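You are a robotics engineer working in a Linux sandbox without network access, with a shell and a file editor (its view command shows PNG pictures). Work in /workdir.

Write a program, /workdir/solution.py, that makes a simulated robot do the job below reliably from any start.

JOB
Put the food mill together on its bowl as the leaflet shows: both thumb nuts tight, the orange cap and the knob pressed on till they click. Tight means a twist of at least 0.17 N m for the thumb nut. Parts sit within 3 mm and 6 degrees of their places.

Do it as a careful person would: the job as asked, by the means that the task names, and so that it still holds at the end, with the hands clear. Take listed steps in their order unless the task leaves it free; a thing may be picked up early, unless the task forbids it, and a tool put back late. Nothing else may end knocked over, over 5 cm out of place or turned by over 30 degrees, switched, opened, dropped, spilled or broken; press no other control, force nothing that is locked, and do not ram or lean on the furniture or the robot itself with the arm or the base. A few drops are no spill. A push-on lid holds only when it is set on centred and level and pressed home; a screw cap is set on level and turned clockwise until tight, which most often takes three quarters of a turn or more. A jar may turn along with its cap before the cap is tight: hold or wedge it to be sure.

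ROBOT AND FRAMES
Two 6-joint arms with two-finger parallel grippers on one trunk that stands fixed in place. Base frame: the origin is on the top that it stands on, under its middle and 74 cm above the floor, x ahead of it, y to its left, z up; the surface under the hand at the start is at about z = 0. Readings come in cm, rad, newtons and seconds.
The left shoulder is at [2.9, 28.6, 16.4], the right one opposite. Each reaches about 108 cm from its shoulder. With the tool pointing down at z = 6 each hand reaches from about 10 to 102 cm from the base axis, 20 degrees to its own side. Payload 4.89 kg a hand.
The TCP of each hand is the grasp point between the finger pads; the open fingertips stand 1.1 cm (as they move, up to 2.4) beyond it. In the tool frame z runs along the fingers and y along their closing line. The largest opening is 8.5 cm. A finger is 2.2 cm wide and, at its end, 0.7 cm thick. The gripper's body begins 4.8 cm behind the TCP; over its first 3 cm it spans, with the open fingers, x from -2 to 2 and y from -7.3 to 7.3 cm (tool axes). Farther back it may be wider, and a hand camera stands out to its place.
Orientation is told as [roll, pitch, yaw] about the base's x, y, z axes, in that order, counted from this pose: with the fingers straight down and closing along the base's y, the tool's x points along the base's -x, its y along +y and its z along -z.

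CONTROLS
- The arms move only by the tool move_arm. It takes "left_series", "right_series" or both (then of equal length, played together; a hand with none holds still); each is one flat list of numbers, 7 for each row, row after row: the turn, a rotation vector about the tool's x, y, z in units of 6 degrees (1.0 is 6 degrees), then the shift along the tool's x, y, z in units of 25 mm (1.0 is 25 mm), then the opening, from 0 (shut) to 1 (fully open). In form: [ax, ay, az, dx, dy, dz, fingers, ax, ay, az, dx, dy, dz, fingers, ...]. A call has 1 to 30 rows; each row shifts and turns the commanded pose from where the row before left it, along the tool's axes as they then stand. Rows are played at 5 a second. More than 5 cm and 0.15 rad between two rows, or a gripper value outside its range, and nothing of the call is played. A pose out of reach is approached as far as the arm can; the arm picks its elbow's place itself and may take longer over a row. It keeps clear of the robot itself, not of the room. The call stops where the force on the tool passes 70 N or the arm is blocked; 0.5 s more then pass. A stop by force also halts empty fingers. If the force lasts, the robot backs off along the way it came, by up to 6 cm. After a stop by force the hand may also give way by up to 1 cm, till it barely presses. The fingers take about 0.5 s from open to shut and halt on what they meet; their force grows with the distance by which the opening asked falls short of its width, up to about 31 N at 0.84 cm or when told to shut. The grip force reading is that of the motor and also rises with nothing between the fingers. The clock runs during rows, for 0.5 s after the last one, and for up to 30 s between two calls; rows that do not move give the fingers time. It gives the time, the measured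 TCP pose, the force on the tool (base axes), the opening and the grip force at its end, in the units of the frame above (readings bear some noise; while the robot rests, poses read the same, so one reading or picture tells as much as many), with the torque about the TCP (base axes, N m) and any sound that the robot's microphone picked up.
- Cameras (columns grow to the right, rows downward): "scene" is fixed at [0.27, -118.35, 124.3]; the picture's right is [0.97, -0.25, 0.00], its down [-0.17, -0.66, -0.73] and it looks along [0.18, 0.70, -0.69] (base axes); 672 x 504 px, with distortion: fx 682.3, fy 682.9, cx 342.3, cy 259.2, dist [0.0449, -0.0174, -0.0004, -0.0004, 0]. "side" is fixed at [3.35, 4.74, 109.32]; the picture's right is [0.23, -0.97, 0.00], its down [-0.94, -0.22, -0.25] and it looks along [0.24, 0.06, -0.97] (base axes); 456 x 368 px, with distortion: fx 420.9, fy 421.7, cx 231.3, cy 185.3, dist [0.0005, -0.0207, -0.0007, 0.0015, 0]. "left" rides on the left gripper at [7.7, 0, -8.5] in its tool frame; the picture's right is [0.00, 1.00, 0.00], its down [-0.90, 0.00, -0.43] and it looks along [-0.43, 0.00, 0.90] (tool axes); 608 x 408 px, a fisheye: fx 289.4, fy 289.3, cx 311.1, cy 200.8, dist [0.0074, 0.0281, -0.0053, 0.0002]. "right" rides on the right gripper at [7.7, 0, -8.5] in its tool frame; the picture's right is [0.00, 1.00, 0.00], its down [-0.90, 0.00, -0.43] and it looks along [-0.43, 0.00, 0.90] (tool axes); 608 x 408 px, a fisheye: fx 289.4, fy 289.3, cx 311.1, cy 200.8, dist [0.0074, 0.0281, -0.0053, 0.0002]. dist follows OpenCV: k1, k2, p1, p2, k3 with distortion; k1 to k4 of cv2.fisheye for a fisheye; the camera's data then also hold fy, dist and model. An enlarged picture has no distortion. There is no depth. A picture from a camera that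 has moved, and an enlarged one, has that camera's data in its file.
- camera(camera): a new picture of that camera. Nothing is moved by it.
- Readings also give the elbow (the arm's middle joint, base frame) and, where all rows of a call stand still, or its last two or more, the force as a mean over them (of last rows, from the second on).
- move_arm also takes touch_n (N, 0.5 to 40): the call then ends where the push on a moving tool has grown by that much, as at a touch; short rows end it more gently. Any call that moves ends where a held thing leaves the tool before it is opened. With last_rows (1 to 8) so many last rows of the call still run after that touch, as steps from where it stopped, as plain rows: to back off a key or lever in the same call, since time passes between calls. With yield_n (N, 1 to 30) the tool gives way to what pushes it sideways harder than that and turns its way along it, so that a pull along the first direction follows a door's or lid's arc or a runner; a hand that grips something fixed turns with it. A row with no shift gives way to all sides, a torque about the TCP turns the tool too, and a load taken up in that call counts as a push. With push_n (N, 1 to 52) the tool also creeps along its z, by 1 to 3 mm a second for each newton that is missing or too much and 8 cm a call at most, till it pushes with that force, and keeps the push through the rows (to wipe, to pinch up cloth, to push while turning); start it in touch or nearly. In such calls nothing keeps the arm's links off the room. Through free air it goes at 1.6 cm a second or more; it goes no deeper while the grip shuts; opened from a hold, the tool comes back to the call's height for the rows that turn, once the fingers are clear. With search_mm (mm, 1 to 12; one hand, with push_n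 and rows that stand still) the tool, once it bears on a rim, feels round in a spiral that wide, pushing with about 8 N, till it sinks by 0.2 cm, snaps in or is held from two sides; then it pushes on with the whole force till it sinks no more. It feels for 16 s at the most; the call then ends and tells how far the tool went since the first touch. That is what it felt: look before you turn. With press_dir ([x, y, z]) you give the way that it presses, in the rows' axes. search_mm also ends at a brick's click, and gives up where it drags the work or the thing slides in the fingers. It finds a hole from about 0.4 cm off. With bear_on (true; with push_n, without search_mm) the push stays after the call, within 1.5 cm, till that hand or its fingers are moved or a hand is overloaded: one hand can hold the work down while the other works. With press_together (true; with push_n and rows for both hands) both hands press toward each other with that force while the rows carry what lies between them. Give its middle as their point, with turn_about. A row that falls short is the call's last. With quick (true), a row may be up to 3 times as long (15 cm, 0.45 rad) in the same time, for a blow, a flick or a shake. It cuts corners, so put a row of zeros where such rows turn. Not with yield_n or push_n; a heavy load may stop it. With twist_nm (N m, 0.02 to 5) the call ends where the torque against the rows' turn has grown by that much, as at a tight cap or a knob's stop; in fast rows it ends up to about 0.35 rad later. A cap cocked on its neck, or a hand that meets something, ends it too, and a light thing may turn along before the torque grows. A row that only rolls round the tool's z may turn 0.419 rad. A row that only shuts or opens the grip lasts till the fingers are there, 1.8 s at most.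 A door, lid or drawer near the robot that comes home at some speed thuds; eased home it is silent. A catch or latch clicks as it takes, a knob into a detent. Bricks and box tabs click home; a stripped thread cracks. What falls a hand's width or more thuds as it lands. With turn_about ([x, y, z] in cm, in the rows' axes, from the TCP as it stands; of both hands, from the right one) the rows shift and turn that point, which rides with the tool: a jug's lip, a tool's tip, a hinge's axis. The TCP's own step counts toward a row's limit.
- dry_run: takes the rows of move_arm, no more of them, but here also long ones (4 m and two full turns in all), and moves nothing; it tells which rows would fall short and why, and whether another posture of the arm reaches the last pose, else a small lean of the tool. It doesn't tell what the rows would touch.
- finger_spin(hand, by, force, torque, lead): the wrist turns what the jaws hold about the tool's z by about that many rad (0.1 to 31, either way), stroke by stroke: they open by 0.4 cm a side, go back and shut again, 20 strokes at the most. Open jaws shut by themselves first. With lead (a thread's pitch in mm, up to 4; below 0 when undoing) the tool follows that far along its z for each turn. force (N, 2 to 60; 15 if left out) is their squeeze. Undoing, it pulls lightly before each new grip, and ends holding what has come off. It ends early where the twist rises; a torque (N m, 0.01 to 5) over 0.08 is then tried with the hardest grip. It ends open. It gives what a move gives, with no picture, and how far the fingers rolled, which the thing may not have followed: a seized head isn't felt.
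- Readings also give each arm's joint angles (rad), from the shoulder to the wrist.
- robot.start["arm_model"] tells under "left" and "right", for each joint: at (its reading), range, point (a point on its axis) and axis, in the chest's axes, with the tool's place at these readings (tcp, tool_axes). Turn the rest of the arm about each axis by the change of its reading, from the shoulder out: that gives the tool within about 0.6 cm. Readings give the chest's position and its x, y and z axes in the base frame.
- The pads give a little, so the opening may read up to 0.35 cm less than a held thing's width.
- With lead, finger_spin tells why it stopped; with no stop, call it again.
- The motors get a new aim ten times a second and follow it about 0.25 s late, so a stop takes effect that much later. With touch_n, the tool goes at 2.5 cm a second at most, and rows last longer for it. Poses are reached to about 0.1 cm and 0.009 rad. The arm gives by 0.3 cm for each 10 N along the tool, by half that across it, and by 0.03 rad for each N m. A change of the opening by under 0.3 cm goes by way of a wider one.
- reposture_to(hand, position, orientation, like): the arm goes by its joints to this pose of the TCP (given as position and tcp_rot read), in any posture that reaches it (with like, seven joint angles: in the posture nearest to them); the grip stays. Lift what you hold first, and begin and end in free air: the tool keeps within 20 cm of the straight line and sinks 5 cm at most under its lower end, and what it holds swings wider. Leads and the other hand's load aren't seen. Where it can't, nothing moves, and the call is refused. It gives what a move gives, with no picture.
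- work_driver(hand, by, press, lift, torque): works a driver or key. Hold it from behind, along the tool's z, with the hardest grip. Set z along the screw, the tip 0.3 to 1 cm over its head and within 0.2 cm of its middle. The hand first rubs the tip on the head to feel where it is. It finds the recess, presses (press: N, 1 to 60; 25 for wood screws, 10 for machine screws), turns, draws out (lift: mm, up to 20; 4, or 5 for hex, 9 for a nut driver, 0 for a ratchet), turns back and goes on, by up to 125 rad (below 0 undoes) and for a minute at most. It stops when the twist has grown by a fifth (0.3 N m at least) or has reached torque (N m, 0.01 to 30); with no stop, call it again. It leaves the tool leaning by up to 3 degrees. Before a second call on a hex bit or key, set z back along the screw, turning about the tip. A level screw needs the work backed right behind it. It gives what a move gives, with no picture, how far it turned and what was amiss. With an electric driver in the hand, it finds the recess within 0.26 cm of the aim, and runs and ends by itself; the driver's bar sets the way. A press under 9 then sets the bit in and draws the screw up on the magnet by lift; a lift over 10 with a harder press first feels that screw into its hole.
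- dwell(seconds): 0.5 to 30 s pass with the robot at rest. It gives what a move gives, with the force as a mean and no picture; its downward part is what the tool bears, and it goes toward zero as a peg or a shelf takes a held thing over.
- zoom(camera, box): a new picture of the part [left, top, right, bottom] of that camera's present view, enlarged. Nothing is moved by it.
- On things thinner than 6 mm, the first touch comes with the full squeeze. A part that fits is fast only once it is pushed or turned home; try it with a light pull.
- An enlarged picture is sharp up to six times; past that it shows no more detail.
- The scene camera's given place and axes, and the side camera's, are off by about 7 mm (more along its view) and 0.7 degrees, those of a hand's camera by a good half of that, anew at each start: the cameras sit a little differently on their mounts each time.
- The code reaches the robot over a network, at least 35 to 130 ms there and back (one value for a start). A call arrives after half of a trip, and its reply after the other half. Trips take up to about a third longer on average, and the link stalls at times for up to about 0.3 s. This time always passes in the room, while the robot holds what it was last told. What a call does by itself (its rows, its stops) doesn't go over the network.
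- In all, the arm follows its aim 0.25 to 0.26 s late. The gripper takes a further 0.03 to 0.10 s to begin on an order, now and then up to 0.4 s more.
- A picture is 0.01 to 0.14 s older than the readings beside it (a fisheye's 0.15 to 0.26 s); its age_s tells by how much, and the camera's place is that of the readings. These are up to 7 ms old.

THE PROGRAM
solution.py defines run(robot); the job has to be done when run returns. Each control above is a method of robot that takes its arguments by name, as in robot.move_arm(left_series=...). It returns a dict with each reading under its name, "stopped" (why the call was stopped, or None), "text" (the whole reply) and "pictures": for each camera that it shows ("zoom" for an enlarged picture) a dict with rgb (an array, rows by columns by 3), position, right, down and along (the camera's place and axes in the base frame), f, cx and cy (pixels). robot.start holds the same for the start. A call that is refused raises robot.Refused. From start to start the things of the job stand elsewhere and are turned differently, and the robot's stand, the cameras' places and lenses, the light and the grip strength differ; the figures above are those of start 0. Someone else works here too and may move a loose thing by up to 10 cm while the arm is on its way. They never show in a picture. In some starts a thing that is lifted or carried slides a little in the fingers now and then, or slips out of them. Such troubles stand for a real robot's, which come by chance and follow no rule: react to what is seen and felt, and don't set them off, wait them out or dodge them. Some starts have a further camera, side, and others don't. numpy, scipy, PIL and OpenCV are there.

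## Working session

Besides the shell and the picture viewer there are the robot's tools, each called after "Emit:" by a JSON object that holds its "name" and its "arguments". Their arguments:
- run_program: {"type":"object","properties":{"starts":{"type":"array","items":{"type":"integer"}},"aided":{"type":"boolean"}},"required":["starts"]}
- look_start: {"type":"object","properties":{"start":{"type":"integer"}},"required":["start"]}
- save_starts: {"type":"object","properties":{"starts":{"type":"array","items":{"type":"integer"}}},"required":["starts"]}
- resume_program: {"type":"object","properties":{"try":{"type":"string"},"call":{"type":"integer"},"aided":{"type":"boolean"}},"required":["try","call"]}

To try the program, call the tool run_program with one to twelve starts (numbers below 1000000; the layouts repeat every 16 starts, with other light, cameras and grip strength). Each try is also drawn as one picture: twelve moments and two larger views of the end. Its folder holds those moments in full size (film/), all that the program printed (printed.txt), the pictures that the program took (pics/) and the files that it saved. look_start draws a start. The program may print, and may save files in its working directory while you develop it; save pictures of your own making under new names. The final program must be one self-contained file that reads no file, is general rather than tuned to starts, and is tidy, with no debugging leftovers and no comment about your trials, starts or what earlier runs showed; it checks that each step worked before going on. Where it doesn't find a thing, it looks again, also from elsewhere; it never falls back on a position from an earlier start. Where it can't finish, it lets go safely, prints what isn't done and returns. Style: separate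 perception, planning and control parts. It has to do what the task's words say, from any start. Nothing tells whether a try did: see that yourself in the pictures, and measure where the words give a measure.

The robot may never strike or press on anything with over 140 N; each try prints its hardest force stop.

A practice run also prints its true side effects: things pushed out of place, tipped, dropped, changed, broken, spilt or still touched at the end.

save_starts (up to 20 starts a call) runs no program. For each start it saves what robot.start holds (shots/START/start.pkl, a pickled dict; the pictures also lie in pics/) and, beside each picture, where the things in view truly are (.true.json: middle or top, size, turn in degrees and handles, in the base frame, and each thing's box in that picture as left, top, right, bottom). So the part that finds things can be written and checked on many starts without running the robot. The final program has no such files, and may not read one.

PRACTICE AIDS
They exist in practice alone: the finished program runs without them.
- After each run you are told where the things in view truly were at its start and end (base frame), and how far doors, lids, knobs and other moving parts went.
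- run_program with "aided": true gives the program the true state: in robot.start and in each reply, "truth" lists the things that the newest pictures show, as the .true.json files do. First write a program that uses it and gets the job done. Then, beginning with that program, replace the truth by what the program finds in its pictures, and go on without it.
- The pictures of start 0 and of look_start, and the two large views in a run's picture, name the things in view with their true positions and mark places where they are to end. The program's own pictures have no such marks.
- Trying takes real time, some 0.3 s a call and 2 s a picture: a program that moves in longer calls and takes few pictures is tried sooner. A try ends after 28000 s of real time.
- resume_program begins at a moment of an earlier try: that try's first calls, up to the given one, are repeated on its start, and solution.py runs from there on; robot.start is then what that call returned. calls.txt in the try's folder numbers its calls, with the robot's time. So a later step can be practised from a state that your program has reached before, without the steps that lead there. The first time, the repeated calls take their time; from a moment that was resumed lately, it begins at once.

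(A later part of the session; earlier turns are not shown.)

```bash
cd /workdir; python3 -c "
import pickle,json,glob
for s in range(16):
    d=pickle.load(open(f'shots/{s}/start.pkl','rb'))
    th={}
    for f in glob.glob(f'shots/{s}/pics/*.true.json'):
        for t in json.load(open(f))['things']:
            th[(t['name'],tuple(t['centre']))]=t
    print('---',s,list(d['pictures']),d['left_position'],d['right_position'],d['left_tcp_rot'],d['right_tcp_rot'])
    for k in sorted(th):
        t=th[k]; print('  ',t['name'].ljust(18),t['centre'],t['size'],t['yaw'],t['tilt'],t['foot_top_z'],{a:b for a,b in t.items() if a not in ('name','centre','size','yaw','tilt','foot_top_z','box')})
"
```

```text
--- 0 ['scene', 'right', 'left', 'side'] [43.3, 19.5, 31.38] [44.96, -15.28, 29.08] [0.0, 0.0, 0.0] [0.0, -0.002, 0.0]
   bridge bar         [35.0, -18.0, 1.6] [18.2, 2.4, 0.6] -90.0 0 [1.3, 1.9] {}
   crank knob         [26.9, -2.2, 1.7] [2.5, 2.5, 3.3] 168.0 0 [0.0, 3.3] {}
   crank tray         [38.0, -18.0, 1.2] [25.0, 22.0, 2.4] -90.0 0 [0.0, 2.4] {}
   food mill leaflet  [62.5, 7.4, 13.3] [42.0, 19.3, 26.5] -91.0 0 [0.0, 26.5] {}
   hopper tray        [39.6, 33.7, 0.6] [30.0, 22.0, 1.2] -90.0 0 [0.0, 1.2] {}
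   mill crank         [42.7, 1.8, 1.2] [6.7, 2.3, 2.8] -59.0 7 [-0.6, 3.0] {}
   mill hopper        [42.8, 44.4, 4.6] [18.0, 20.2, 8.3] 131.0 0 [0.4, 8.7] {}
   mill paddle        [12.3, -10.9, 4.7] [6.9, 9.2, 9.4] 161.0 0 [0.0, 9.4] {}
   puree bowl         [27.5, 8.9, 3.5] [12.1, 12.1, 7.0] 100.0 0 [0.0, 7.0] {}
   shaft cap          [30.6, -34.2, 0.8] [1.8, 1.8, 1.6] 89.0 0 [0.0, 1.6] {}
   sieve disc         [35.6, 24.8, 1.7] [9.8, 9.8, 2.5] -90.0 0 [0.4, 2.9] {}
   spacer sleeve      [25.8, -35.4, 1.8] [1.8, 1.7, 3.5] -9.0 0 [0.0, 3.5] {}
   thumb nut          [44.4, 12.8, 0.8] [2.4, 2.4, 1.6] -160.0 0 [0.0, 1.6] {}
   thumb nut          [50.6, -18.3, 0.8] [2.4, 2.4, 1.6] 64.0 0 [0.0, 1.6] {}
--- 1 ['scene', 'right', 'left', 'side'] [46.07, 11.45, 34.75] [49.37, -26.64, 36.65] [0.0, 0.0, 0.0] [0.0, 0.0, 0.0]
   bridge bar         [35.0, -23.0, 1.6] [18.2, 2.4, 0.6] -90.0 0 [1.3, 1.9] {}
   crank knob         [19.5, -32.5, 1.7] [2.5, 2.5, 3.3] -109.0 0 [0.0, 3.3] {}
   crank tray         [38.0, -23.0, 1.2] [25.0, 22.0, 2.4] -90.0 0 [0.0, 2.4] {}
   food mill leaflet  [61.9, 1.5, 13.3] [42.0, 19.3, 26.5] -92.0 0 [0.0, 26.5] {}
   hopper tray        [37.1, 34.3, 0.6] [30.0, 22.0, 1.2] -95.0 0 [0.0, 1.2] {}
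   mill crank         [42.7, 4.0, 1.2] [6.7, 2.3, 2.8] 179.0 7 [-0.6, 3.0] {}
   mill hopper        [37.1, 39.5, 4.6] [18.0, 20.2, 8.3] -95.0 0 [0.4, 8.7] {}
   mill paddle        [46.0, -32.5, 5.1] [6.9, 9.2, 9.4] 11.0 0 [0.4, 9.8] {}
   puree bowl         [22.8, 7.1, 3.5] [12.1, 12.1, 7.0] -18.0 0 [0.0, 7.0] {}
   shaft cap          [47.3, -9.4, 0.8] [1.8, 1.8, 1.6] -148.0 0 [0.0, 1.6] {}
   sieve disc         [32.4, 25.9, 1.7] [9.8, 9.8, 2.5] -95.0 0 [0.4, 2.9] {}
   spacer sleeve      [40.4, -24.1, 2.2] [1.8, 1.7, 3.5] -68.0 0 [0.4, 3.9] {}
   thumb nut          [20.5, -24.6, 0.8] [2.4, 2.4, 1.6] 101.0 0 [0.0, 1.6] {}
   thumb nut          [22.8, -10.4, 0.8] [2.4, 2.4, 1.6] 26.0 0 [0.0, 1.6] {}
--- 2 ['scene', 'right', 'left', 'side'] [45.74, 32.5, 35.91] [46.26, -10.7, 32.04] [0.0, 0.0, 0.0] [0.0, 0.0, 0.0]
   bridge bar         [35.0, -13.0, 1.6] [18.2, 2.4, 0.6] -90.0 0 [1.3, 1.9] {}
   crank knob         [50.3, -19.1, 1.7] [2.5, 2.5, 3.3] -99.0 0 [0.0, 3.3] {}
   crank tray         [38.0, -13.0, 1.2] [25.0, 22.0, 2.4] -90.0 0 [0.0, 2.4] {}
   food mill leaflet  [62.2, 7.8, 13.3] [42.0, 19.3, 26.5] -90.0 0 [0.0, 26.5] {}
   hopper tray        [39.5, 41.3, 0.6] [30.0, 22.0, 1.2] -89.0 0 [0.0, 1.2] {}
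   mill crank         [15.5, -0.5, 1.2] [6.7, 2.3, 2.8] 171.0 7 [-0.6, 3.0] {}
   mill hopper        [43.3, 51.5, 4.6] [18.0, 20.2, 8.3] 159.0 0 [0.4, 8.7] {}
   mill paddle        [44.5, 1.1, 4.9] [6.9, 9.2, 9.4] 95.0 8 [-0.6, 10.3] {}
   puree bowl         [30.5, 14.9, 3.5] [12.1, 12.1, 7.0] -179.0 0 [0.0, 7.0] {}
   shaft cap          [25.5, -20.8, 0.8] [1.8, 1.8, 1.6] 180.0 0 [0.0, 1.6] {}
   sieve disc         [35.6, 32.4, 1.7] [9.8, 9.8, 2.5] -89.0 0 [0.4, 2.9] {}
   spacer sleeve      [41.5, -9.0, 2.2] [1.8, 1.7, 3.5] -119.0 0 [0.4, 3.9] {}
   thumb nut          [23.4, -3.5, 0.8] [2.4, 2.4, 1.6] 180.0 0 [0.0, 1.6] {}
   thumb nut          [45.9, 14.6, 0.8] [2.4, 2.4, 1.6] 2.0 0 [0.0, 1.6] {}
--- 3 ['scene', 'right', 'left', 'side'] [45.32, 14.2, 26.87] [49.61, -26.22, 34.88] [0.0, 0.0, 0.0] [0.0, 0.0, 0.0]
   bridge bar         [35.0, -18.0, 1.6] [18.2, 2.4, 0.6] -90.0 0 [1.3, 1.9] {}
   crank knob         [22.7, -14.6, 1.7] [2.5, 2.5, 3.3] -10.0 0 [0.0, 3.3] {}
   crank tray         [38.0, -18.0, 1.2] [25.0, 22.0, 2.4] -90.0 0 [0.0, 2.4] {}
   food mill leaflet  [62.5, 7.4, 13.3] [42.0, 19.3, 26.5] -91.0 0 [0.0, 26.5] {}
   hopper tray        [38.3, 39.2, 0.6] [30.0, 22.0, 1.2] -95.0 0 [0.0, 1.2] {}
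   mill crank         [50.0, -20.0, 1.7] [6.7, 2.3, 2.8] 5.0 17 [-0.6, 4.1] {}
   mill hopper        [38.4, 44.4, 4.6] [18.0, 20.2, 8.3] -95.0 0 [0.4, 8.7] {}
   mill paddle        [42.8, 7.5, 4.7] [6.9, 9.2, 9.4] -51.0 0 [0.0, 9.4] {}
   puree bowl         [27.5, 8.0, 3.5] [12.1, 12.1, 7.0] -18.0 0 [0.0, 7.0] {}
   shaft cap          [47.3, -34.7, 0.8] [1.8, 1.8, 1.6] -160.0 0 [0.0, 1.6] {}
   sieve disc         [33.5, 30.8, 1.7] [9.8, 9.8, 2.5] -95.0 0 [0.4, 2.9] {}
   spacer sleeve      [43.9, -26.8, 2.2] [1.8, 1.7, 3.5] -76.0 0 [0.4, 3.9] {}
   thumb nut          [12.7, -12.9, 0.8] [2.4, 2.4, 1.6] -19.0 0 [0.0, 1.6] {}
   thumb nut          [40.0, -9.3, 1.2] [2.4, 2.4, 1.6] -119.0 0 [0.4, 2.0] {}
--- 4 ['scene', 'right', 'left', 'side'] [40.74, 24.39, 30.75] [45.9, -12.15, 32.45] [0.0, 0.0, 0.0] [0.0, 0.0, 0.0]
   bridge bar         [35.0, -13.0, 1.6] [18.2, 2.4, 0.6] -90.0 0 [1.3, 1.9] {}
   crank knob         [44.4, 10.3, 1.7] [2.5, 2.5, 3.3] 40.0 0 [0.0, 3.3] {}
   crank tray         [38.0, -13.0, 1.2] [25.0, 22.0, 2.4] -90.0 0 [0.0, 2.4] {}
   food mill leaflet  [62.7, 14.0, 13.3] [42.0, 19.3, 26.5] -88.0 0 [0.0, 26.5] {}
   hopper tray        [37.4, 42.8, 0.6] [30.0, 22.0, 1.2] -98.0 0 [0.0, 1.2] {}
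   mill crank         [21.5, -20.2, 1.2] [6.7, 2.3, 2.8] 76.0 7 [-0.6, 3.0] {}
   mill hopper        [37.8, 48.0, 4.6] [18.0, 20.2, 8.3] -98.0 0 [0.4, 8.7] {}
   mill paddle        [17.3, -4.8, 4.7] [6.9, 9.2, 9.4] -131.0 0 [0.0, 9.4] {}
   puree bowl         [22.7, 10.1, 3.5] [12.1, 12.1, 7.0] -87.0 0 [0.0, 7.0] {}
   shaft cap          [32.7, 8.8, 0.8] [1.8, 1.8, 1.6] -154.0 0 [0.0, 1.6] {}
   sieve disc         [32.2, 34.6, 1.7] [9.8, 9.8, 2.5] -98.0 0 [0.4, 2.9] {}
   spacer sleeve      [57.9, -13.0, 1.8] [1.8, 1.7, 3.5] -19.0 0 [0.0, 3.5] {}
   thumb nut          [28.6, 22.4, 0.8] [2.4, 2.4, 1.6] 151.0 0 [0.0, 1.6] {}
   thumb nut          [38.4, 18.6, 0.8] [2.4, 2.4, 1.6] -91.0 0 [0.0, 1.6] {}
--- 5 ['scene', 'right', 'left', 'side'] [45.39, 13.9, 34.31] [43.1, -19.88, 26.13] [0.0, 0.0, 0.0] [0.0, 0.0, 0.0]
   bridge bar         [35.0, -18.0, 1.6] [18.2, 2.4, 0.6] -90.0 0 [1.3, 1.9] {}
   crank knob         [30.7, -35.2, 1.7] [2.5, 2.5, 3.3] -82.0 0 [0.0, 3.3] {}
   crank tray         [38.0, -18.0, 1.2] [25.0, 22.0, 2.4] -90.0 0 [0.0, 2.4] {}
   food mill leaflet  [62.7, 7.0, 13.3] [42.0, 19.3, 26.5] -91.0 0 [0.0, 26.5] {}
   hopper tray        [38.3, 36.5, 0.6] [30.0, 22.0, 1.2] -90.0 0 [0.0, 1.2] {}
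   mill crank         [42.5, 13.5, 1.2] [6.7, 2.3, 2.8] 157.0 7 [-0.6, 3.0] {}
   mill hopper        [37.8, 41.7, 4.6] [18.0, 20.2, 8.3] -90.0 0 [0.4, 8.7] {}
   mill paddle        [42.1, -32.1, 4.7] [6.9, 9.2, 9.4] -166.0 1 [-0.1, 9.5] {}
   puree bowl         [22.4, 6.4, 3.5] [12.1, 12.1, 7.0] 47.0 0 [0.0, 7.0] {}
   shaft cap          [22.7, -27.8, 0.8] [1.8, 1.8, 1.6] -17.0 0 [0.0, 1.6] {}
   sieve disc         [34.4, 27.7, 1.7] [9.8, 9.8, 2.5] -90.0 0 [0.4, 2.9] {}
   spacer sleeve      [43.7, -9.1, 2.2] [1.8, 1.7, 3.5] 15.0 0 [0.4, 3.9] {}
   thumb nut          [21.0, -10.1, 0.8] [2.4, 2.4, 1.6] 154.0 0 [0.0, 1.6] {}
   thumb nut          [40.8, -14.1, 1.2] [2.4, 2.4, 1.6] -28.0 0 [0.4, 2.0] {}
--- 6 ['scene', 'right', 'left', 'side'] [46.89, 7.49, 33.06] [46.75, -30.98, 33.96] [0.0, 0.0, 0.002] [0.001, 0.0, 0.0]
   bridge bar         [35.0, -23.0, 1.6] [18.2, 2.4, 0.6] -90.0 0 [1.3, 1.9] {}
   crank knob         [30.9, -40.3, 1.7] [2.5, 2.5, 3.3] 57.0 0 [0.0, 3.3] {}
   crank tray         [38.0, -23.0, 1.2] [25.0, 22.0, 2.4] -90.0 0 [0.0, 2.4] {}
   food mill leaflet  [62.2, 6.8, 13.3] [42.0, 19.3, 26.5] -89.0 0 [0.0, 26.5] {}
   hopper tray        [38.8, 32.9, 0.6] [30.0, 22.0, 1.2] -90.0 0 [0.0, 1.2] {}
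   mill crank         [57.5, -25.7, 1.2] [6.7, 2.3, 2.8] 174.0 7 [-0.6, 3.0] {}
   mill hopper        [38.4, 38.1, 4.6] [18.0, 20.2, 8.3] -90.0 0 [0.4, 8.7] {}
   mill paddle        [18.8, -22.6, 4.7] [6.9, 9.2, 9.4] 143.0 0 [0.0, 9.4] {}
   puree bowl         [37.8, 5.6, 3.5] [12.1, 12.1, 7.0] -121.0 0 [0.0, 7.0] {}
   shaft cap          [36.3, -37.1, 0.8] [1.8, 1.8, 1.6] 140.0 0 [0.0, 1.6] {}
   sieve disc         [34.8, 24.1, 1.7] [9.8, 9.8, 2.5] -90.0 0 [0.4, 2.9] {}
   spacer sleeve      [40.0, -20.4, 2.2] [1.8, 1.7, 3.5] 62.0 0 [0.4, 3.9] {}
   thumb nut          [25.9, 8.1, 0.8] [2.4, 2.4, 1.6] -58.0 0 [0.0, 1.6] {}
   thumb nut          [30.2, -7.5, 0.8] [2.4, 2.4, 1.6] 39.0 0 [0.0, 1.6] {}
--- 7 ['scene', 'right', 'left', 'side'] [47.05, 6.46, 26.62] [45.72, -32.53, 35.01] [0.0, 0.0, 0.0] [0.0, 0.0, 0.0]
   bridge bar         [35.0, -23.0, 1.6] [18.2, 2.4, 0.6] -90.0 0 [1.3, 1.9] {}
   crank knob         [40.1, -4.2, 1.7] [2.5, 2.5, 3.3] 157.0 0 [0.0, 3.3] {}
   crank tray         [38.0, -23.0, 1.2] [25.0, 22.0, 2.4] -90.0 0 [0.0, 2.4] {}
   food mill leaflet  [62.5, 2.1, 13.3] [42.0, 19.3, 26.5] -91.0 0 [0.0, 26.5] {}
   hopper tray        [37.0, 32.1, 0.6] [30.0, 22.0, 1.2] -85.0 0 [0.0, 1.2] {}
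   mill crank         [29.4, -40.4, 1.2] [6.7, 2.3, 2.8] -32.0 7 [-0.6, 3.0] {}
   mill hopper        [35.6, 42.7, 4.6] [18.0, 20.2, 8.3] 154.0 0 [0.4, 8.7] {}
   mill paddle        [42.5, -16.3, 5.1] [6.9, 9.2, 9.4] -90.0 0 [0.4, 9.8] {}
   puree bowl         [27.0, 4.3, 3.5] [12.1, 12.1, 7.0] -131.0 0 [0.0, 7.0] {}
   shaft cap          [23.5, -20.2, 0.8] [1.8, 1.8, 1.6] -3.0 0 [0.0, 1.6] {}
   sieve disc         [33.8, 23.0, 1.7] [9.8, 9.8, 2.5] -85.0 0 [0.4, 2.9] {}
   spacer sleeve      [51.9, -24.7, 1.8] [1.8, 1.7, 3.5] 16.0 0 [0.0, 3.5] {}
   thumb nut          [19.7, -19.6, 0.8] [2.4, 2.4, 1.6] 85.0 0 [0.0, 1.6] {}
   thumb nut          [21.8, -9.4, 0.8] [2.4, 2.4, 1.6] -140.0 0 [0.0, 1.6] {}
--- 8 ['scene', 'right', 'left', 'side'] [36.85, 29.94, 26.93] [38.09, -7.63, 33.49] [0.0, 0.0, 0.0] [0.0, 0.0, 0.0]
   bridge bar         [30.0, -13.0, 1.6] [18.2, 2.4, 0.6] -90.0 0 [1.3, 1.9] {}
   crank knob         [41.4, 14.5, 1.7] [2.5, 2.5, 3.3] 135.0 0 [0.0, 3.3] {}
   crank tray         [33.0, -13.0, 1.2] [25.0, 22.0, 2.4] -90.0 0 [0.0, 2.4] {}
   food mill leaflet  [57.6, 10.9, 13.3] [42.0, 19.3, 26.5] -90.0 0 [0.0, 26.5] {}
   hopper tray        [33.4, 41.0, 0.6] [30.0, 22.0, 1.2] -93.0 0 [0.0, 1.2] {}
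   mill crank         [16.7, -1.1, 1.2] [6.7, 2.3, 2.8] -55.0 7 [-0.6, 3.0] {}
   mill hopper        [33.3, 46.2, 4.6] [18.0, 20.2, 8.3] -93.0 0 [0.4, 8.7] {}
   mill paddle        [41.7, -7.5, 5.1] [6.9, 9.2, 9.4] 177.0 2 [0.3, 9.9] {}
   puree bowl         [28.7, 13.7, 3.5] [12.1, 12.1, 7.0] 146.0 0 [0.0, 7.0] {}
   shaft cap          [39.6, -19.7, 1.2] [1.8, 1.8, 1.6] -58.0 0 [0.4, 2.0] {}
   sieve disc         [28.8, 32.5, 1.7] [9.8, 9.8, 2.5] -93.0 0 [0.4, 2.9] {}
   spacer sleeve      [42.4, 6.4, 1.8] [1.8, 1.7, 3.5] 47.0 0 [0.0, 3.5] {}
   thumb nut          [15.8, -13.1, 0.8] [2.4, 2.4, 1.6] 127.0 0 [0.0, 1.6] {}
   thumb nut          [45.3, -17.0, 0.8] [2.4, 2.4, 1.6] -124.0 0 [0.0, 1.6] {}
--- 9 ['scene', 'right', 'left', 'side'] [38.12, 7.47, 36.77] [35.07, -16.69, 27.81] [0.0, 0.0, 0.0] [0.001, 0.0, 0.0]
   bridge bar         [25.0, -18.0, 1.6] [18.2, 2.4, 0.6] -90.0 0 [1.3, 1.9] {}
   crank knob         [15.3, -28.1, 1.7] [2.5, 2.5, 3.3] 169.0 0 [0.0, 3.3] {}
   crank tray         [28.0, -18.0, 1.2] [25.0, 22.0, 2.4] -90.0 0 [0.0, 2.4] {}
   food mill leaflet  [52.4, 3.1, 13.3] [42.0, 19.3, 26.5] -88.0 0 [0.0, 26.5] {}
   mill crank         [28.1, -35.4, 1.2] [6.7, 2.3, 2.8] -173.0 7 [-0.6, 3.0] {}
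   mill hopper        [26.6, 39.1, 4.6] [18.0, 20.2, 8.3] -90.0 0 [0.4, 8.7] {}
   mill paddle        [14.4, -16.4, 4.8] [6.9, 9.2, 9.4] 166.0 4 [-0.3, 9.9] {}
   puree bowl         [26.2, 9.6, 3.5] [12.1, 12.1, 7.0] -165.0 0 [0.0, 7.0] {}
   shaft cap          [34.3, -23.9, 1.2] [1.8, 1.8, 1.6] 54.0 0 [0.4, 2.0] {}
   sieve disc         [23.1, 25.1, 1.7] [9.8, 9.8, 2.5] -90.0 0 [0.4, 2.9] {}
   spacer sleeve      [27.5, -2.2, 1.8] [1.8, 1.7, 3.5] 0.0 0 [0.0, 3.5] {}
   thumb nut          [16.5, -1.7, 0.8] [2.4, 2.4, 1.6] 58.0 0 [0.0, 1.6] {}
   thumb nut          [33.7, -18.2, 1.2] [2.4, 2.4, 1.6] 24.0 0 [0.4, 2.0] {}
--- 10 ['scene', 'right', 'left', 'side'] [43.46, 19.09, 26.66] [44.87, -15.54, 35.09] [0.0, 0.0, 0.0] [0.0, -0.002, 0.0]
   bridge bar         [35.0, -18.0, 1.6] [18.2, 2.4, 0.6] -90.0 0 [1.3, 1.9] {}
   crank knob         [20.5, -30.5, 1.7] [2.5, 2.5, 3.3] 175.0 0 [0.0, 3.3] {}
   crank tray         [38.0, -18.0, 1.2] [25.0, 22.0, 2.4] -90.0 0 [0.0, 2.4] {}
   food mill leaflet  [62.9, 15.2, 13.3] [42.0, 19.3, 26.5] -90.0 0 [0.0, 26.5] {}
   hopper tray        [38.9, 35.0, 0.6] [30.0, 22.0, 1.2] -88.0 0 [0.0, 1.2] {}
   mill crank         [19.0, -24.0, 1.2] [6.7, 2.3, 2.8] -118.0 7 [-0.6, 3.0] {}
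   mill hopper        [38.3, 40.1, 4.6] [18.0, 20.2, 8.3] -88.0 0 [0.4, 8.7] {}
   mill paddle        [45.7, 1.8, 4.7] [6.9, 9.2, 9.4] -173.0 0 [0.0, 9.4] {}
   puree bowl         [23.7, 8.4, 3.5] [12.1, 12.1, 7.0] -129.0 0 [0.0, 7.0] {}
   shaft cap          [45.4, -8.4, 1.2] [1.8, 1.8, 1.6] -38.0 0 [0.4, 2.0] {}
   sieve disc         [35.2, 26.0, 1.7] [9.8, 9.8, 2.5] -88.0 0 [0.4, 2.9] {}
   spacer sleeve      [48.4, 12.2, 1.8] [1.8, 1.7, 3.5] -37.0 0 [0.0, 3.5] {}
   thumb nut          [24.5, -3.1, 0.8] [2.4, 2.4, 1.6] -9.0 0 [0.0, 1.6] {}
   thumb nut          [25.8, -14.8, 0.8] [2.4, 2.4, 1.6] -19.0 0 [0.0, 1.6] {}
--- 11 ['scene', 'right', 'left', 'side'] [38.83, 0.36, 32.22] [42.45, -36.68, 30.78] [0.0, 0.0, 0.0] [0.0, -0.002, 0.0]
   bridge bar         [30.0, -23.0, 1.6] [18.2, 2.4, 0.6] -90.0 0 [1.3, 1.9] {}
   crank knob         [37.7, -28.1, 2.1] [2.5, 2.5, 3.3] 95.0 0 [0.4, 3.7] {}
   crank tray         [33.0, -23.0, 1.2] [25.0, 22.0, 2.4] -90.0 0 [0.0, 2.4] {}
   food mill leaflet  [57.9, 1.4, 13.3] [42.0, 19.3, 26.5] -91.0 0 [0.0, 26.5] {}
   hopper tray        [34.3, 27.5, 0.6] [30.0, 22.0, 1.2] -88.0 0 [0.0, 1.2] {}
   mill crank         [43.2, -40.4, 1.2] [6.7, 2.3, 2.8] -76.0 7 [-0.6, 3.0] {}
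   mill hopper        [36.5, 39.5, 4.6] [18.0, 20.2, 8.3] 165.0 0 [0.4, 8.7] {}
   mill paddle        [37.5, -16.3, 5.1] [6.9, 9.2, 9.4] -90.0 0 [0.4, 9.8] {}
   puree bowl         [24.5, 3.1, 3.5] [12.1, 12.1, 7.0] -81.0 0 [0.0, 7.0] {}
   shaft cap          [20.6, -16.2, 0.8] [1.8, 1.8, 1.6] 176.0 0 [0.0, 1.6] {}
   sieve disc         [30.6, 18.6, 1.7] [9.8, 9.8, 2.5] -88.0 0 [0.4, 2.9] {}
   spacer sleeve      [29.5, -7.0, 1.8] [1.8, 1.7, 3.5] -116.0 0 [0.0, 3.5] {}
   thumb nut          [15.1, -16.6, 0.8] [2.4, 2.4, 1.6] -44.0 0 [0.0, 1.6] {}
   thumb nut          [38.9, 3.9, 0.8] [2.4, 2.4, 1.6] 49.0 0 [0.0, 1.6] {}
--- 12 ['scene', 'right', 'left', 'side'] [41.54, 22.99, 26.43] [46.37, -10.2, 29.66] [0.0, 0.0, 0.0] [0.0, 0.0, 0.0]
   bridge bar         [34.6, -13.9, 1.6] [18.2, 2.4, 0.6] -89.0 0 [1.3, 1.9] {}
   crank knob         [46.0, 1.3, 1.7] [2.5, 2.5, 3.3] 145.0 0 [0.0, 3.3] {}
   crank tray         [37.6, -13.8, 1.2] [25.0, 22.0, 2.4] -89.0 0 [0.0, 2.4] {}
   food mill leaflet  [61.8, 11.5, 13.3] [42.0, 19.3, 26.5] -87.0 0 [0.0, 26.5] {}
   hopper tray        [38.3, 41.3, 0.6] [30.0, 22.0, 1.2] -91.0 0 [0.0, 1.2] {}
   mill crank         [17.5, -20.7, 1.2] [6.7, 2.3, 2.8] 19.0 7 [-0.6, 3.0] {}
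   mill hopper        [34.0, 49.1, 4.6] [18.0, 20.2, 8.3] -91.0 0 [0.4, 8.7] {}
   mill paddle        [21.8, 13.1, 4.7] [6.9, 9.2, 9.4] 81.0 0 [0.0, 9.4] {}
   puree bowl         [37.6, 16.6, 3.5] [12.1, 12.1, 7.0] -93.0 0 [0.0, 7.0] {}
   shaft cap          [35.6, -35.7, 0.8] [1.8, 1.8, 1.6] 70.0 0 [0.0, 1.6] {}
   sieve disc         [34.2, 32.6, 1.7] [9.8, 9.8, 2.5] -91.0 0 [0.4, 2.9] {}
   spacer sleeve      [38.9, -8.6, 2.2] [1.8, 1.7, 3.5] 148.0 0 [0.4, 3.9] {}
   thumb nut          [25.9, 20.6, 0.8] [2.4, 2.4, 1.6] 1.0 0 [0.0, 1.6] {}
   thumb nut          [34.0, 6.9, 0.8] [2.4, 2.4, 1.6] -90.0 0 [0.0, 1.6] {}
--- 13 ['scene', 'right', 'left', 'side'] [34.83, 17.18, 26.11] [37.93, -8.4, 32.79] [0.0, 0.0, 0.0] [0.0, 0.0, 0.0]
   bridge bar         [30.0, -18.0, 1.6] [18.2, 2.4, 0.6] -90.0 0 [1.3, 1.9] {}
   crank knob         [17.2, -7.6, 1.7] [2.5, 2.5, 3.3] 126.0 0 [0.0, 3.3] {}
   crank tray         [33.0, -18.0, 1.2] [25.0, 22.0, 2.4] -90.0 0 [0.0, 2.4] {}
   food mill leaflet  [58.1, 6.7, 13.3] [42.0, 19.3, 26.5] -89.0 0 [0.0, 26.5] {}
   hopper tray        [32.8, 34.2, 0.6] [30.0, 22.0, 1.2] -86.0 0 [0.0, 1.2] {}
   mill crank         [51.4, -18.9, 1.2] [6.7, 2.3, 2.8] 170.0 7 [-0.6, 3.0] {}
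   mill hopper        [28.7, 41.8, 4.6] [18.0, 20.2, 8.3] -178.0 0 [0.4, 8.7] {}
   mill paddle        [37.5, -11.3, 5.1] [6.9, 9.2, 9.4] -90.0 0 [0.4, 9.8] {}
   puree bowl         [19.4, 8.3, 3.5] [12.1, 12.1, 7.0] 69.0 0 [0.0, 7.0] {}
   shaft cap          [24.6, -27.6, 1.2] [1.8, 1.8, 1.6] 65.0 0 [0.4, 2.0] {}
   sieve disc         [29.4, 25.1, 1.7] [9.8, 9.8, 2.5] -86.0 0 [0.4, 2.9] {}
   spacer sleeve      [21.3, -2.6, 1.8] [1.8, 1.7, 3.5] -7.0 0 [0.0, 3.5] {}
   thumb nut          [16.9, -20.1, 0.8] [2.4, 2.4, 1.6] -159.0 0 [0.0, 1.6] {}
   thumb nut          [36.2, 3.9, 0.8] [2.4, 2.4, 1.6] -129.0 0 [0.0, 1.6] {}
--- 14 ['scene', 'right', 'left', 'side'] [47.07, 6.43, 26.33] [47.28, -30.16, 33.42] [0.0, 0.0, 0.002] [0.002, 0.0, 0.0]
   bridge bar         [35.0, -28.0, 1.6] [18.2, 2.4, 0.6] -90.0 0 [1.3, 1.9] {}
   crank knob         [39.8, -21.0, 2.1] [2.5, 2.5, 3.3] -7.0 0 [0.4, 3.7] {}
   crank tray         [38.0, -28.0, 1.2] [25.0, 22.0, 2.4] -90.0 0 [0.0, 2.4] {}
   food mill leaflet  [62.6, -3.5, 13.3] [42.0, 19.3, 26.5] -91.0 0 [0.0, 26.5] {}
   hopper tray        [38.8, 22.3, 0.6] [30.0, 22.0, 1.2] -88.0 0 [0.0, 1.2] {}
   mill crank         [17.1, -4.8, 1.2] [6.7, 2.3, 2.8] 87.0 7 [-0.6, 3.0] {}
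   mill hopper        [38.2, 27.5, 4.6] [18.0, 20.2, 8.3] -88.0 0 [0.4, 8.7] {}
   mill paddle        [59.9, -34.5, 4.7] [6.9, 9.2, 9.4] -83.0 0 [0.0, 9.4] {}
   puree bowl         [30.7, -4.3, 3.5] [12.1, 12.1, 7.0] -88.0 0 [0.0, 7.0] {}
   shaft cap          [43.3, -2.9, 0.8] [1.8, 1.8, 1.6] 22.0 0 [0.0, 1.6] {}
   sieve disc         [35.1, 13.4, 1.7] [9.8, 9.8, 2.5] -88.0 0 [0.4, 2.9] {}
   spacer sleeve      [48.8, -1.5, 1.8] [1.8, 1.7, 3.5] -10.0 0 [0.0, 3.5] {}
   thumb nut          [22.3, -14.8, 0.8] [2.4, 2.4, 1.6] 71.0 0 [0.0, 1.6] {}
   thumb nut          [45.4, -10.5, 0.8] [2.4, 2.4, 1.6] -166.0 0 [0.0, 1.6] {}
--- 15 ['scene', 'right', 'left', 'side'] [45.04, 15.02, 33.11] [42.08, -22.0, 28.39] [0.0, 0.0, 0.0] [0.0, 0.0, 0.0]
   bridge bar         [35.0, -18.0, 1.6] [18.2, 2.4, 0.6] -90.0 0 [1.3, 1.9] {}
   crank knob         [39.5, -1.9, 1.7] [2.5, 2.5, 3.3] -179.0 0 [0.0, 3.3] {}
   crank tray         [38.0, -18.0, 1.2] [25.0, 22.0, 2.4] -90.0 0 [0.0, 2.4] {}
   food mill leaflet  [61.8, 4.4, 13.3] [42.0, 19.3, 26.5] -91.0 0 [0.0, 26.5] {}
   hopper tray        [38.3, 36.9, 0.6] [30.0, 22.0, 1.2] -88.0 0 [0.0, 1.2] {}
   mill crank         [41.1, 12.0, 1.2] [6.7, 2.3, 2.8] 160.0 7 [-0.6, 3.0] {}
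   mill hopper        [38.3, 46.1, 4.6] [18.0, 20.2, 8.3] 104.0 0 [0.4, 8.7] {}
   mill paddle        [45.4, -12.2, 5.1] [6.9, 9.2, 9.4] -177.0 0 [0.4, 9.8] {}
   puree bowl         [23.4, 4.7, 3.5] [12.1, 12.1, 7.0] -6.0 0 [0.0, 7.0] {}
   shaft cap          [43.7, 1.7, 0.8] [1.8, 1.8, 1.6] -75.0 0 [0.0, 1.6] {}
   sieve disc         [34.6, 28.0, 1.7] [9.8, 9.8, 2.5] -88.0 0 [0.4, 2.9] {}
   spacer sleeve      [36.2, -34.7, 1.8] [1.8, 1.7, 3.5] -14.0 0 [0.0, 3.5] {}
   thumb nut          [22.0, -22.2, 0.8] [2.4, 2.4, 1.6] -30.0 0 [0.0, 1.6] {}
   thumb nut          [29.3, 15.5, 0.8] [2.4, 2.4, 1.6] 4.0 0 [0.0, 1.6] {}
```

```bash
cd /workdir; mkdir -p v; python3 -c "
import cv2,numpy as np
for g in range(2):
    ims=[cv2.imread(f'shots/{s}/pics/000_scene.png') for s in range(g*8,g*8+8)]
    ims=[cv2.resize(i,(600,450)) for i in ims]
    cv2.imwrite(f'v/scene{g}.png',np.vstack([np.hstack(ims[:3]),np.hstack(ims[3:6]),np.hstack(ims[6:]+[ims[0]*0])]))
"
```

```text
(no output)
```

View /workdir/v/scene0.png

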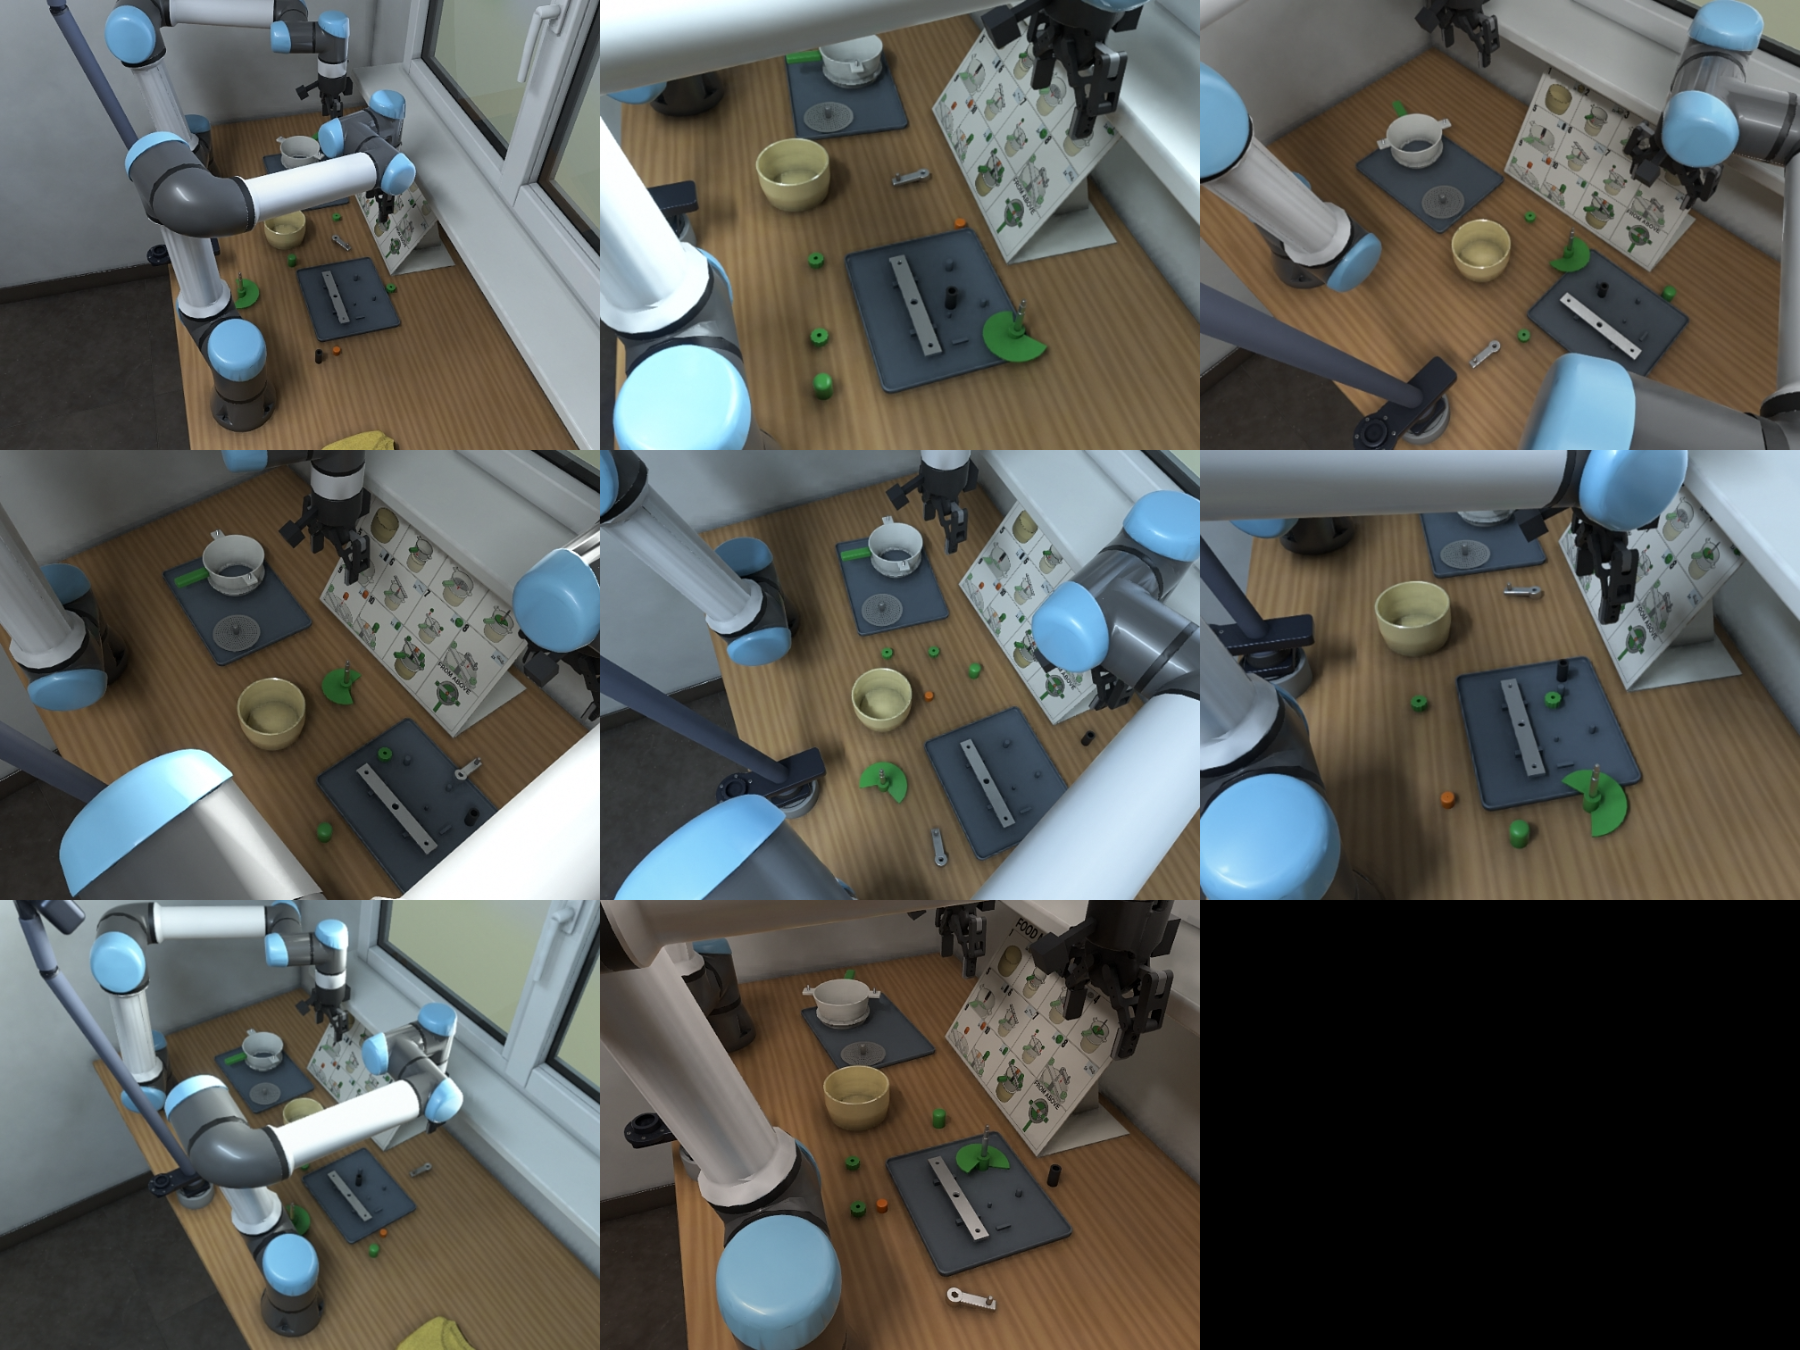

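```bash
cd /workdir; mkdir -p dev; cat > dev/base.py <<'EOF'
import numpy as np, cv2, pickle, json
from scipy.spatial.transform import Rotation as Rot
R0=np.diag([-1.,1.,-1.])
def rpy(r,p,y): return Rot.from_euler('xyz',[r,p,y]).as_matrix()@R0
class Arm:
    def __init__(s,robot,side,st):
        s.r=robot; s.side=side; s.st=st; s.grip=1.0
    @property
    def p(s): return np.array(s.st['last'][s.side+'_position'],float)
    @property
    def R(s): return rpy(*s.st['last'][s.side+'_tcp_rot'])
    def rows(s,p,R,grip=None,step=4.5,ang=0.14):
        g=s.grip if grip is None else grip
        p0,Ra=s.p,s.R
        rv=Rot.from_matrix(Ra.T@R).as_rotvec()
        n=max(1,int(np.ceil(max(np.linalg.norm(p-p0)/step,np.linalg.norm(rv)/ang))))
        out=[];Rc=Ra
        for i in range(n):
            d=Rc.T@((p-p0)/n)
            out+=list(rv/n/np.radians(6))+list(d/2.5)+[g]
            Rc=Rc@Rot.from_rotvec(rv/n).as_matrix()
        s.grip=g
        return [float(x) for x in out]
    def go(s,p,R,grip=None,step=4.5,**k):
        rows=s.rows(np.array(p,float),R,grip,step)
        for i in range(0,len(rows),210):
            r=s.r.move_arm(**{s.side+'_series':rows[i:i+210]},**k)
            s.st['last']=r
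        return r
EOF
cat > dev/e1.py <<'EOF'
def run(robot):
    st={'last':robot.start}
    L=Arm(robot,'left',st); R=Arm(robot,'right',st)
    r=R.go([35,-30,30],rpy(0,0,0)); print(r['text']); print(list(r.keys()), list(r['pictures']))
    r=L.go([38,7,26],rpy(0,-0.55,0)); print(r['text'])
    r=robot.camera(camera='left'); print(r['text'], list(r.keys()))
    for box in ([150,20,470,240],[150,100,470,320],[150,40,310,150],[300,40,460,150],[150,130,310,240],[300,130,460,240]):
        r=robot.zoom(camera='left',box=box); 
        print({a:(b if a!='rgb' else b.shape) for a,b in r['pictures']['zoom'].items()})
    r=L.go([30,30,30],rpy(0,0,0)); print(r['text'])
    for box in ([330,120,600,330],):
        r=robot.zoom(camera='scene',box=box); 
        print({a:(b if a!='rgb' else b.shape) for a,b in r['pictures']['zoom'].items()})
    for box in ([190,20,380,140],[190,20,290,140],[280,20,380,140]):
        r=robot.zoom(camera='side',box=box); 
        print({a:(b if a!='rgb' else b.shape) for a,b in r['pictures']['zoom'].items()})
EOF
cat dev/base.py dev/e1.py > solution.py
```

```text
(no output)
```

Emit:
{"name": "run_program", "arguments": {"starts": [0], "aided": true}}

```text
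start 0: the program ran to its end; ended at 6 s after 14 calls; force stops 0; side effects: none; picture: runs/002_start0/film.png
truly, at the start (base frame, cm): puree bowl middle [27.5, 8.9, 3.5], turned 100.0 degrees; mill hopper middle [42.8, 44.4, 4.6], turned 131.0 degrees; sieve disc middle [35.6, 24.8, 1.7], turned -90.0 degrees; mill paddle middle [12.3, -10.9, 4.7], turned 161.0 degrees; spacer sleeve middle [25.8, -35.4, 1.8], turned -9.0 degrees; bridge bar middle [35.0, -18.0, 1.6], turned -90.0 degrees; mill crank middle [42.7, 1.8, 1.2], turned -59.0 degrees; thumb nut middle [50.6, -18.3, 0.8], turned 64.0 degrees; thumb nut middle [44.4, 12.8, 0.8], turned -160.0 degrees; shaft cap middle [30.6, -34.2, 0.8], turned 89.0 degrees; crank knob middle [26.9, -2.2, 1.7], turned 168.0 degrees; crank tray middle [38.0, -18.0, 1.2], turned -90.0 degrees; food mill leaflet middle [62.5, 7.4, 13.3], turned -91.0 degrees; hopper tray middle [39.6, 33.7, 0.6], turned -90.0 degrees
truly, at the end (base frame, cm): puree bowl middle [27.5, 8.9, 3.5], turned 100.0 degrees; mill hopper middle [42.8, 44.4, 4.6], turned 131.0 degrees; sieve disc middle [35.6, 24.8, 1.7], turned -90.0 degrees; mill paddle middle [12.3, -10.9, 4.7], turned 161.0 degrees; spacer sleeve middle [25.8, -35.4, 1.8], turned -9.0 degrees; bridge bar middle [35.0, -18.0, 1.6], turned -90.0 degrees; mill crank middle [42.7, 1.8, 1.2], turned -59.0 degrees; thumb nut middle [50.6, -18.3, 0.8], turned 64.0 degrees; thumb nut middle [44.4, 12.8, 0.8], turned -160.0 degrees; shaft cap middle [30.6, -34.2, 0.8], turned 89.0 degrees; crank knob middle [26.9, -2.2, 1.7], turned 168.0 degrees; hopper tray middle [39.6, 33.7, 0.6], turned -90.0 degrees; crank tray middle [38.0, -18.0, 1.2], turned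 -90.0 degrees; food mill leaflet middle [62.5, 7.4, 13.3], turned -91.0 degrees
down': array([ 0.5483, -0.0032,  0.8363]), 'along': array([ 8.363e-01, -2.000e-04, -5.483e-01]), 'f': 903.0, 'cx': 38.1, 'cy': 691.5, 'age_s': 0.232, 'rgb': (608, 608, 3)}
{'position': array([27.06,  7.12, 29.1 ]), 'right': array([0.002 , 1.    , 0.0024]), 'down': array([ 0.5483, -0.0031,  0.8363]), 'along': array([ 8.363e-01, -3.000e-04, -5.483e-01]), 'f': 967.9, 'cx': 611.7, 'cy': 365.0, 'age_s': 0.208, 'rgb': (608, 608, 3)}
{'position': array([27.06,  7.12, 29.1 ]), 'right': array([0.0021, 1.    , 0.0025]), 'down': array([ 0.5483, -0.0031,  0.8363]), 'along': array([ 8.363e-01, -4.000e-04, -5.483e-01]), 'f': 990.5, 'cx': 38.8, 'cy': 365.3, 'age_s': 0.218, 'rgb': (608, 608, 3)}
time: 5.4
left_position: [29.97, 29.93, 29.8]
left_tcp_rot: [-0.007, -0.011, -0.004]
left_wrist_force: [0.5, -0.7, 0.5]
left_wrist_torque: [-0.02, 0.01, 0.01]
left_gripper_width: 8.54
left_finger_force: 0.1
left_joint angles: [-0.063, -0.661, 0.0, 2.131, 1.48, 1.564, -0.066]
left_elbow: [-19.69, 39.49, 50.16]
right_position: [34.95, -30.0, 30.12]
right_tcp_rot: [0.0, -0.002, 0.0]
right_wrist_force: [-0.2, 0.4, 0.5]
right_wrist_torque: [-0.01, 0.02, 0.01]
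right_gripper_width: 8.52
right_finger_force: 0.0
right_joint angles: [-0.049, -0.515, 0.0, 2.061, 1.548, 1.571, -0.049]
right_elbow: [-14.64, -40.29, 53.36]
left joints allow a turn about the tool's z of: [2.967, -2.967]
chest position: [-0.01, -0.0, 16.41]
chest axes: [[1.0, 0.0, 0.0], [0.0, 1.0, 0.0], [0.0, 0.0, 1.0]]
{'position': array([   0.27, -118.35,  124.3 ]), 'right': array([ 0.9675, -0.2528,  0.    ]), 'down': array([-0.1736, -0.6643, -0.7271]), 'along': array([ 0.1838,  0.7034, -0.6866]), 'f': 1646.8, 'cx': 41.5, 'cy': 334.9, 'age_s': 0.112, 'rgb': (506, 672, 3)}
{'position': array([  3.35,   4.74, 109.32]), 'right': array([ 0.2269, -0.9739,  0.    ]), 'down': array([-0.9442, -0.2199, -0.2452]), 'along': array([ 0.2389,  0.0556, -0.9695]), 'f': 1010.6, 'cx': 99.4, 'cy': 438.4, 'age_s': 0.119, 'rgb': (373, 456, 3)}
{'position': array([  3.35,   4.74, 109.32]), 'right': array([ 0.2269, -0.9739,  0.    ]), 'down': array([-0.9442, -0.2199, -0.2452]), 'along': array([ 0.2389,  0.0556, -0.9695]), 'f': 1309.0, 'cx': 201.1, 'cy': 513.0, 'age_s': 0.139, 'rgb': (373, 456, 3)}
{'position': array([  3.35,   4.74, 109.32]), 'right': array([ 0.2269, -0.9739,  0.    ]), 'down': array([-0.9442, -0.2199, -0.2452]), 'along': array([ 0.2389,  0.0556, -0.9695]), 'f': 1309.0, 'cx': -78.5, 'cy': 512.7, 'age_s': 0.116, 'rgb': (373, 456, 3)}
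```

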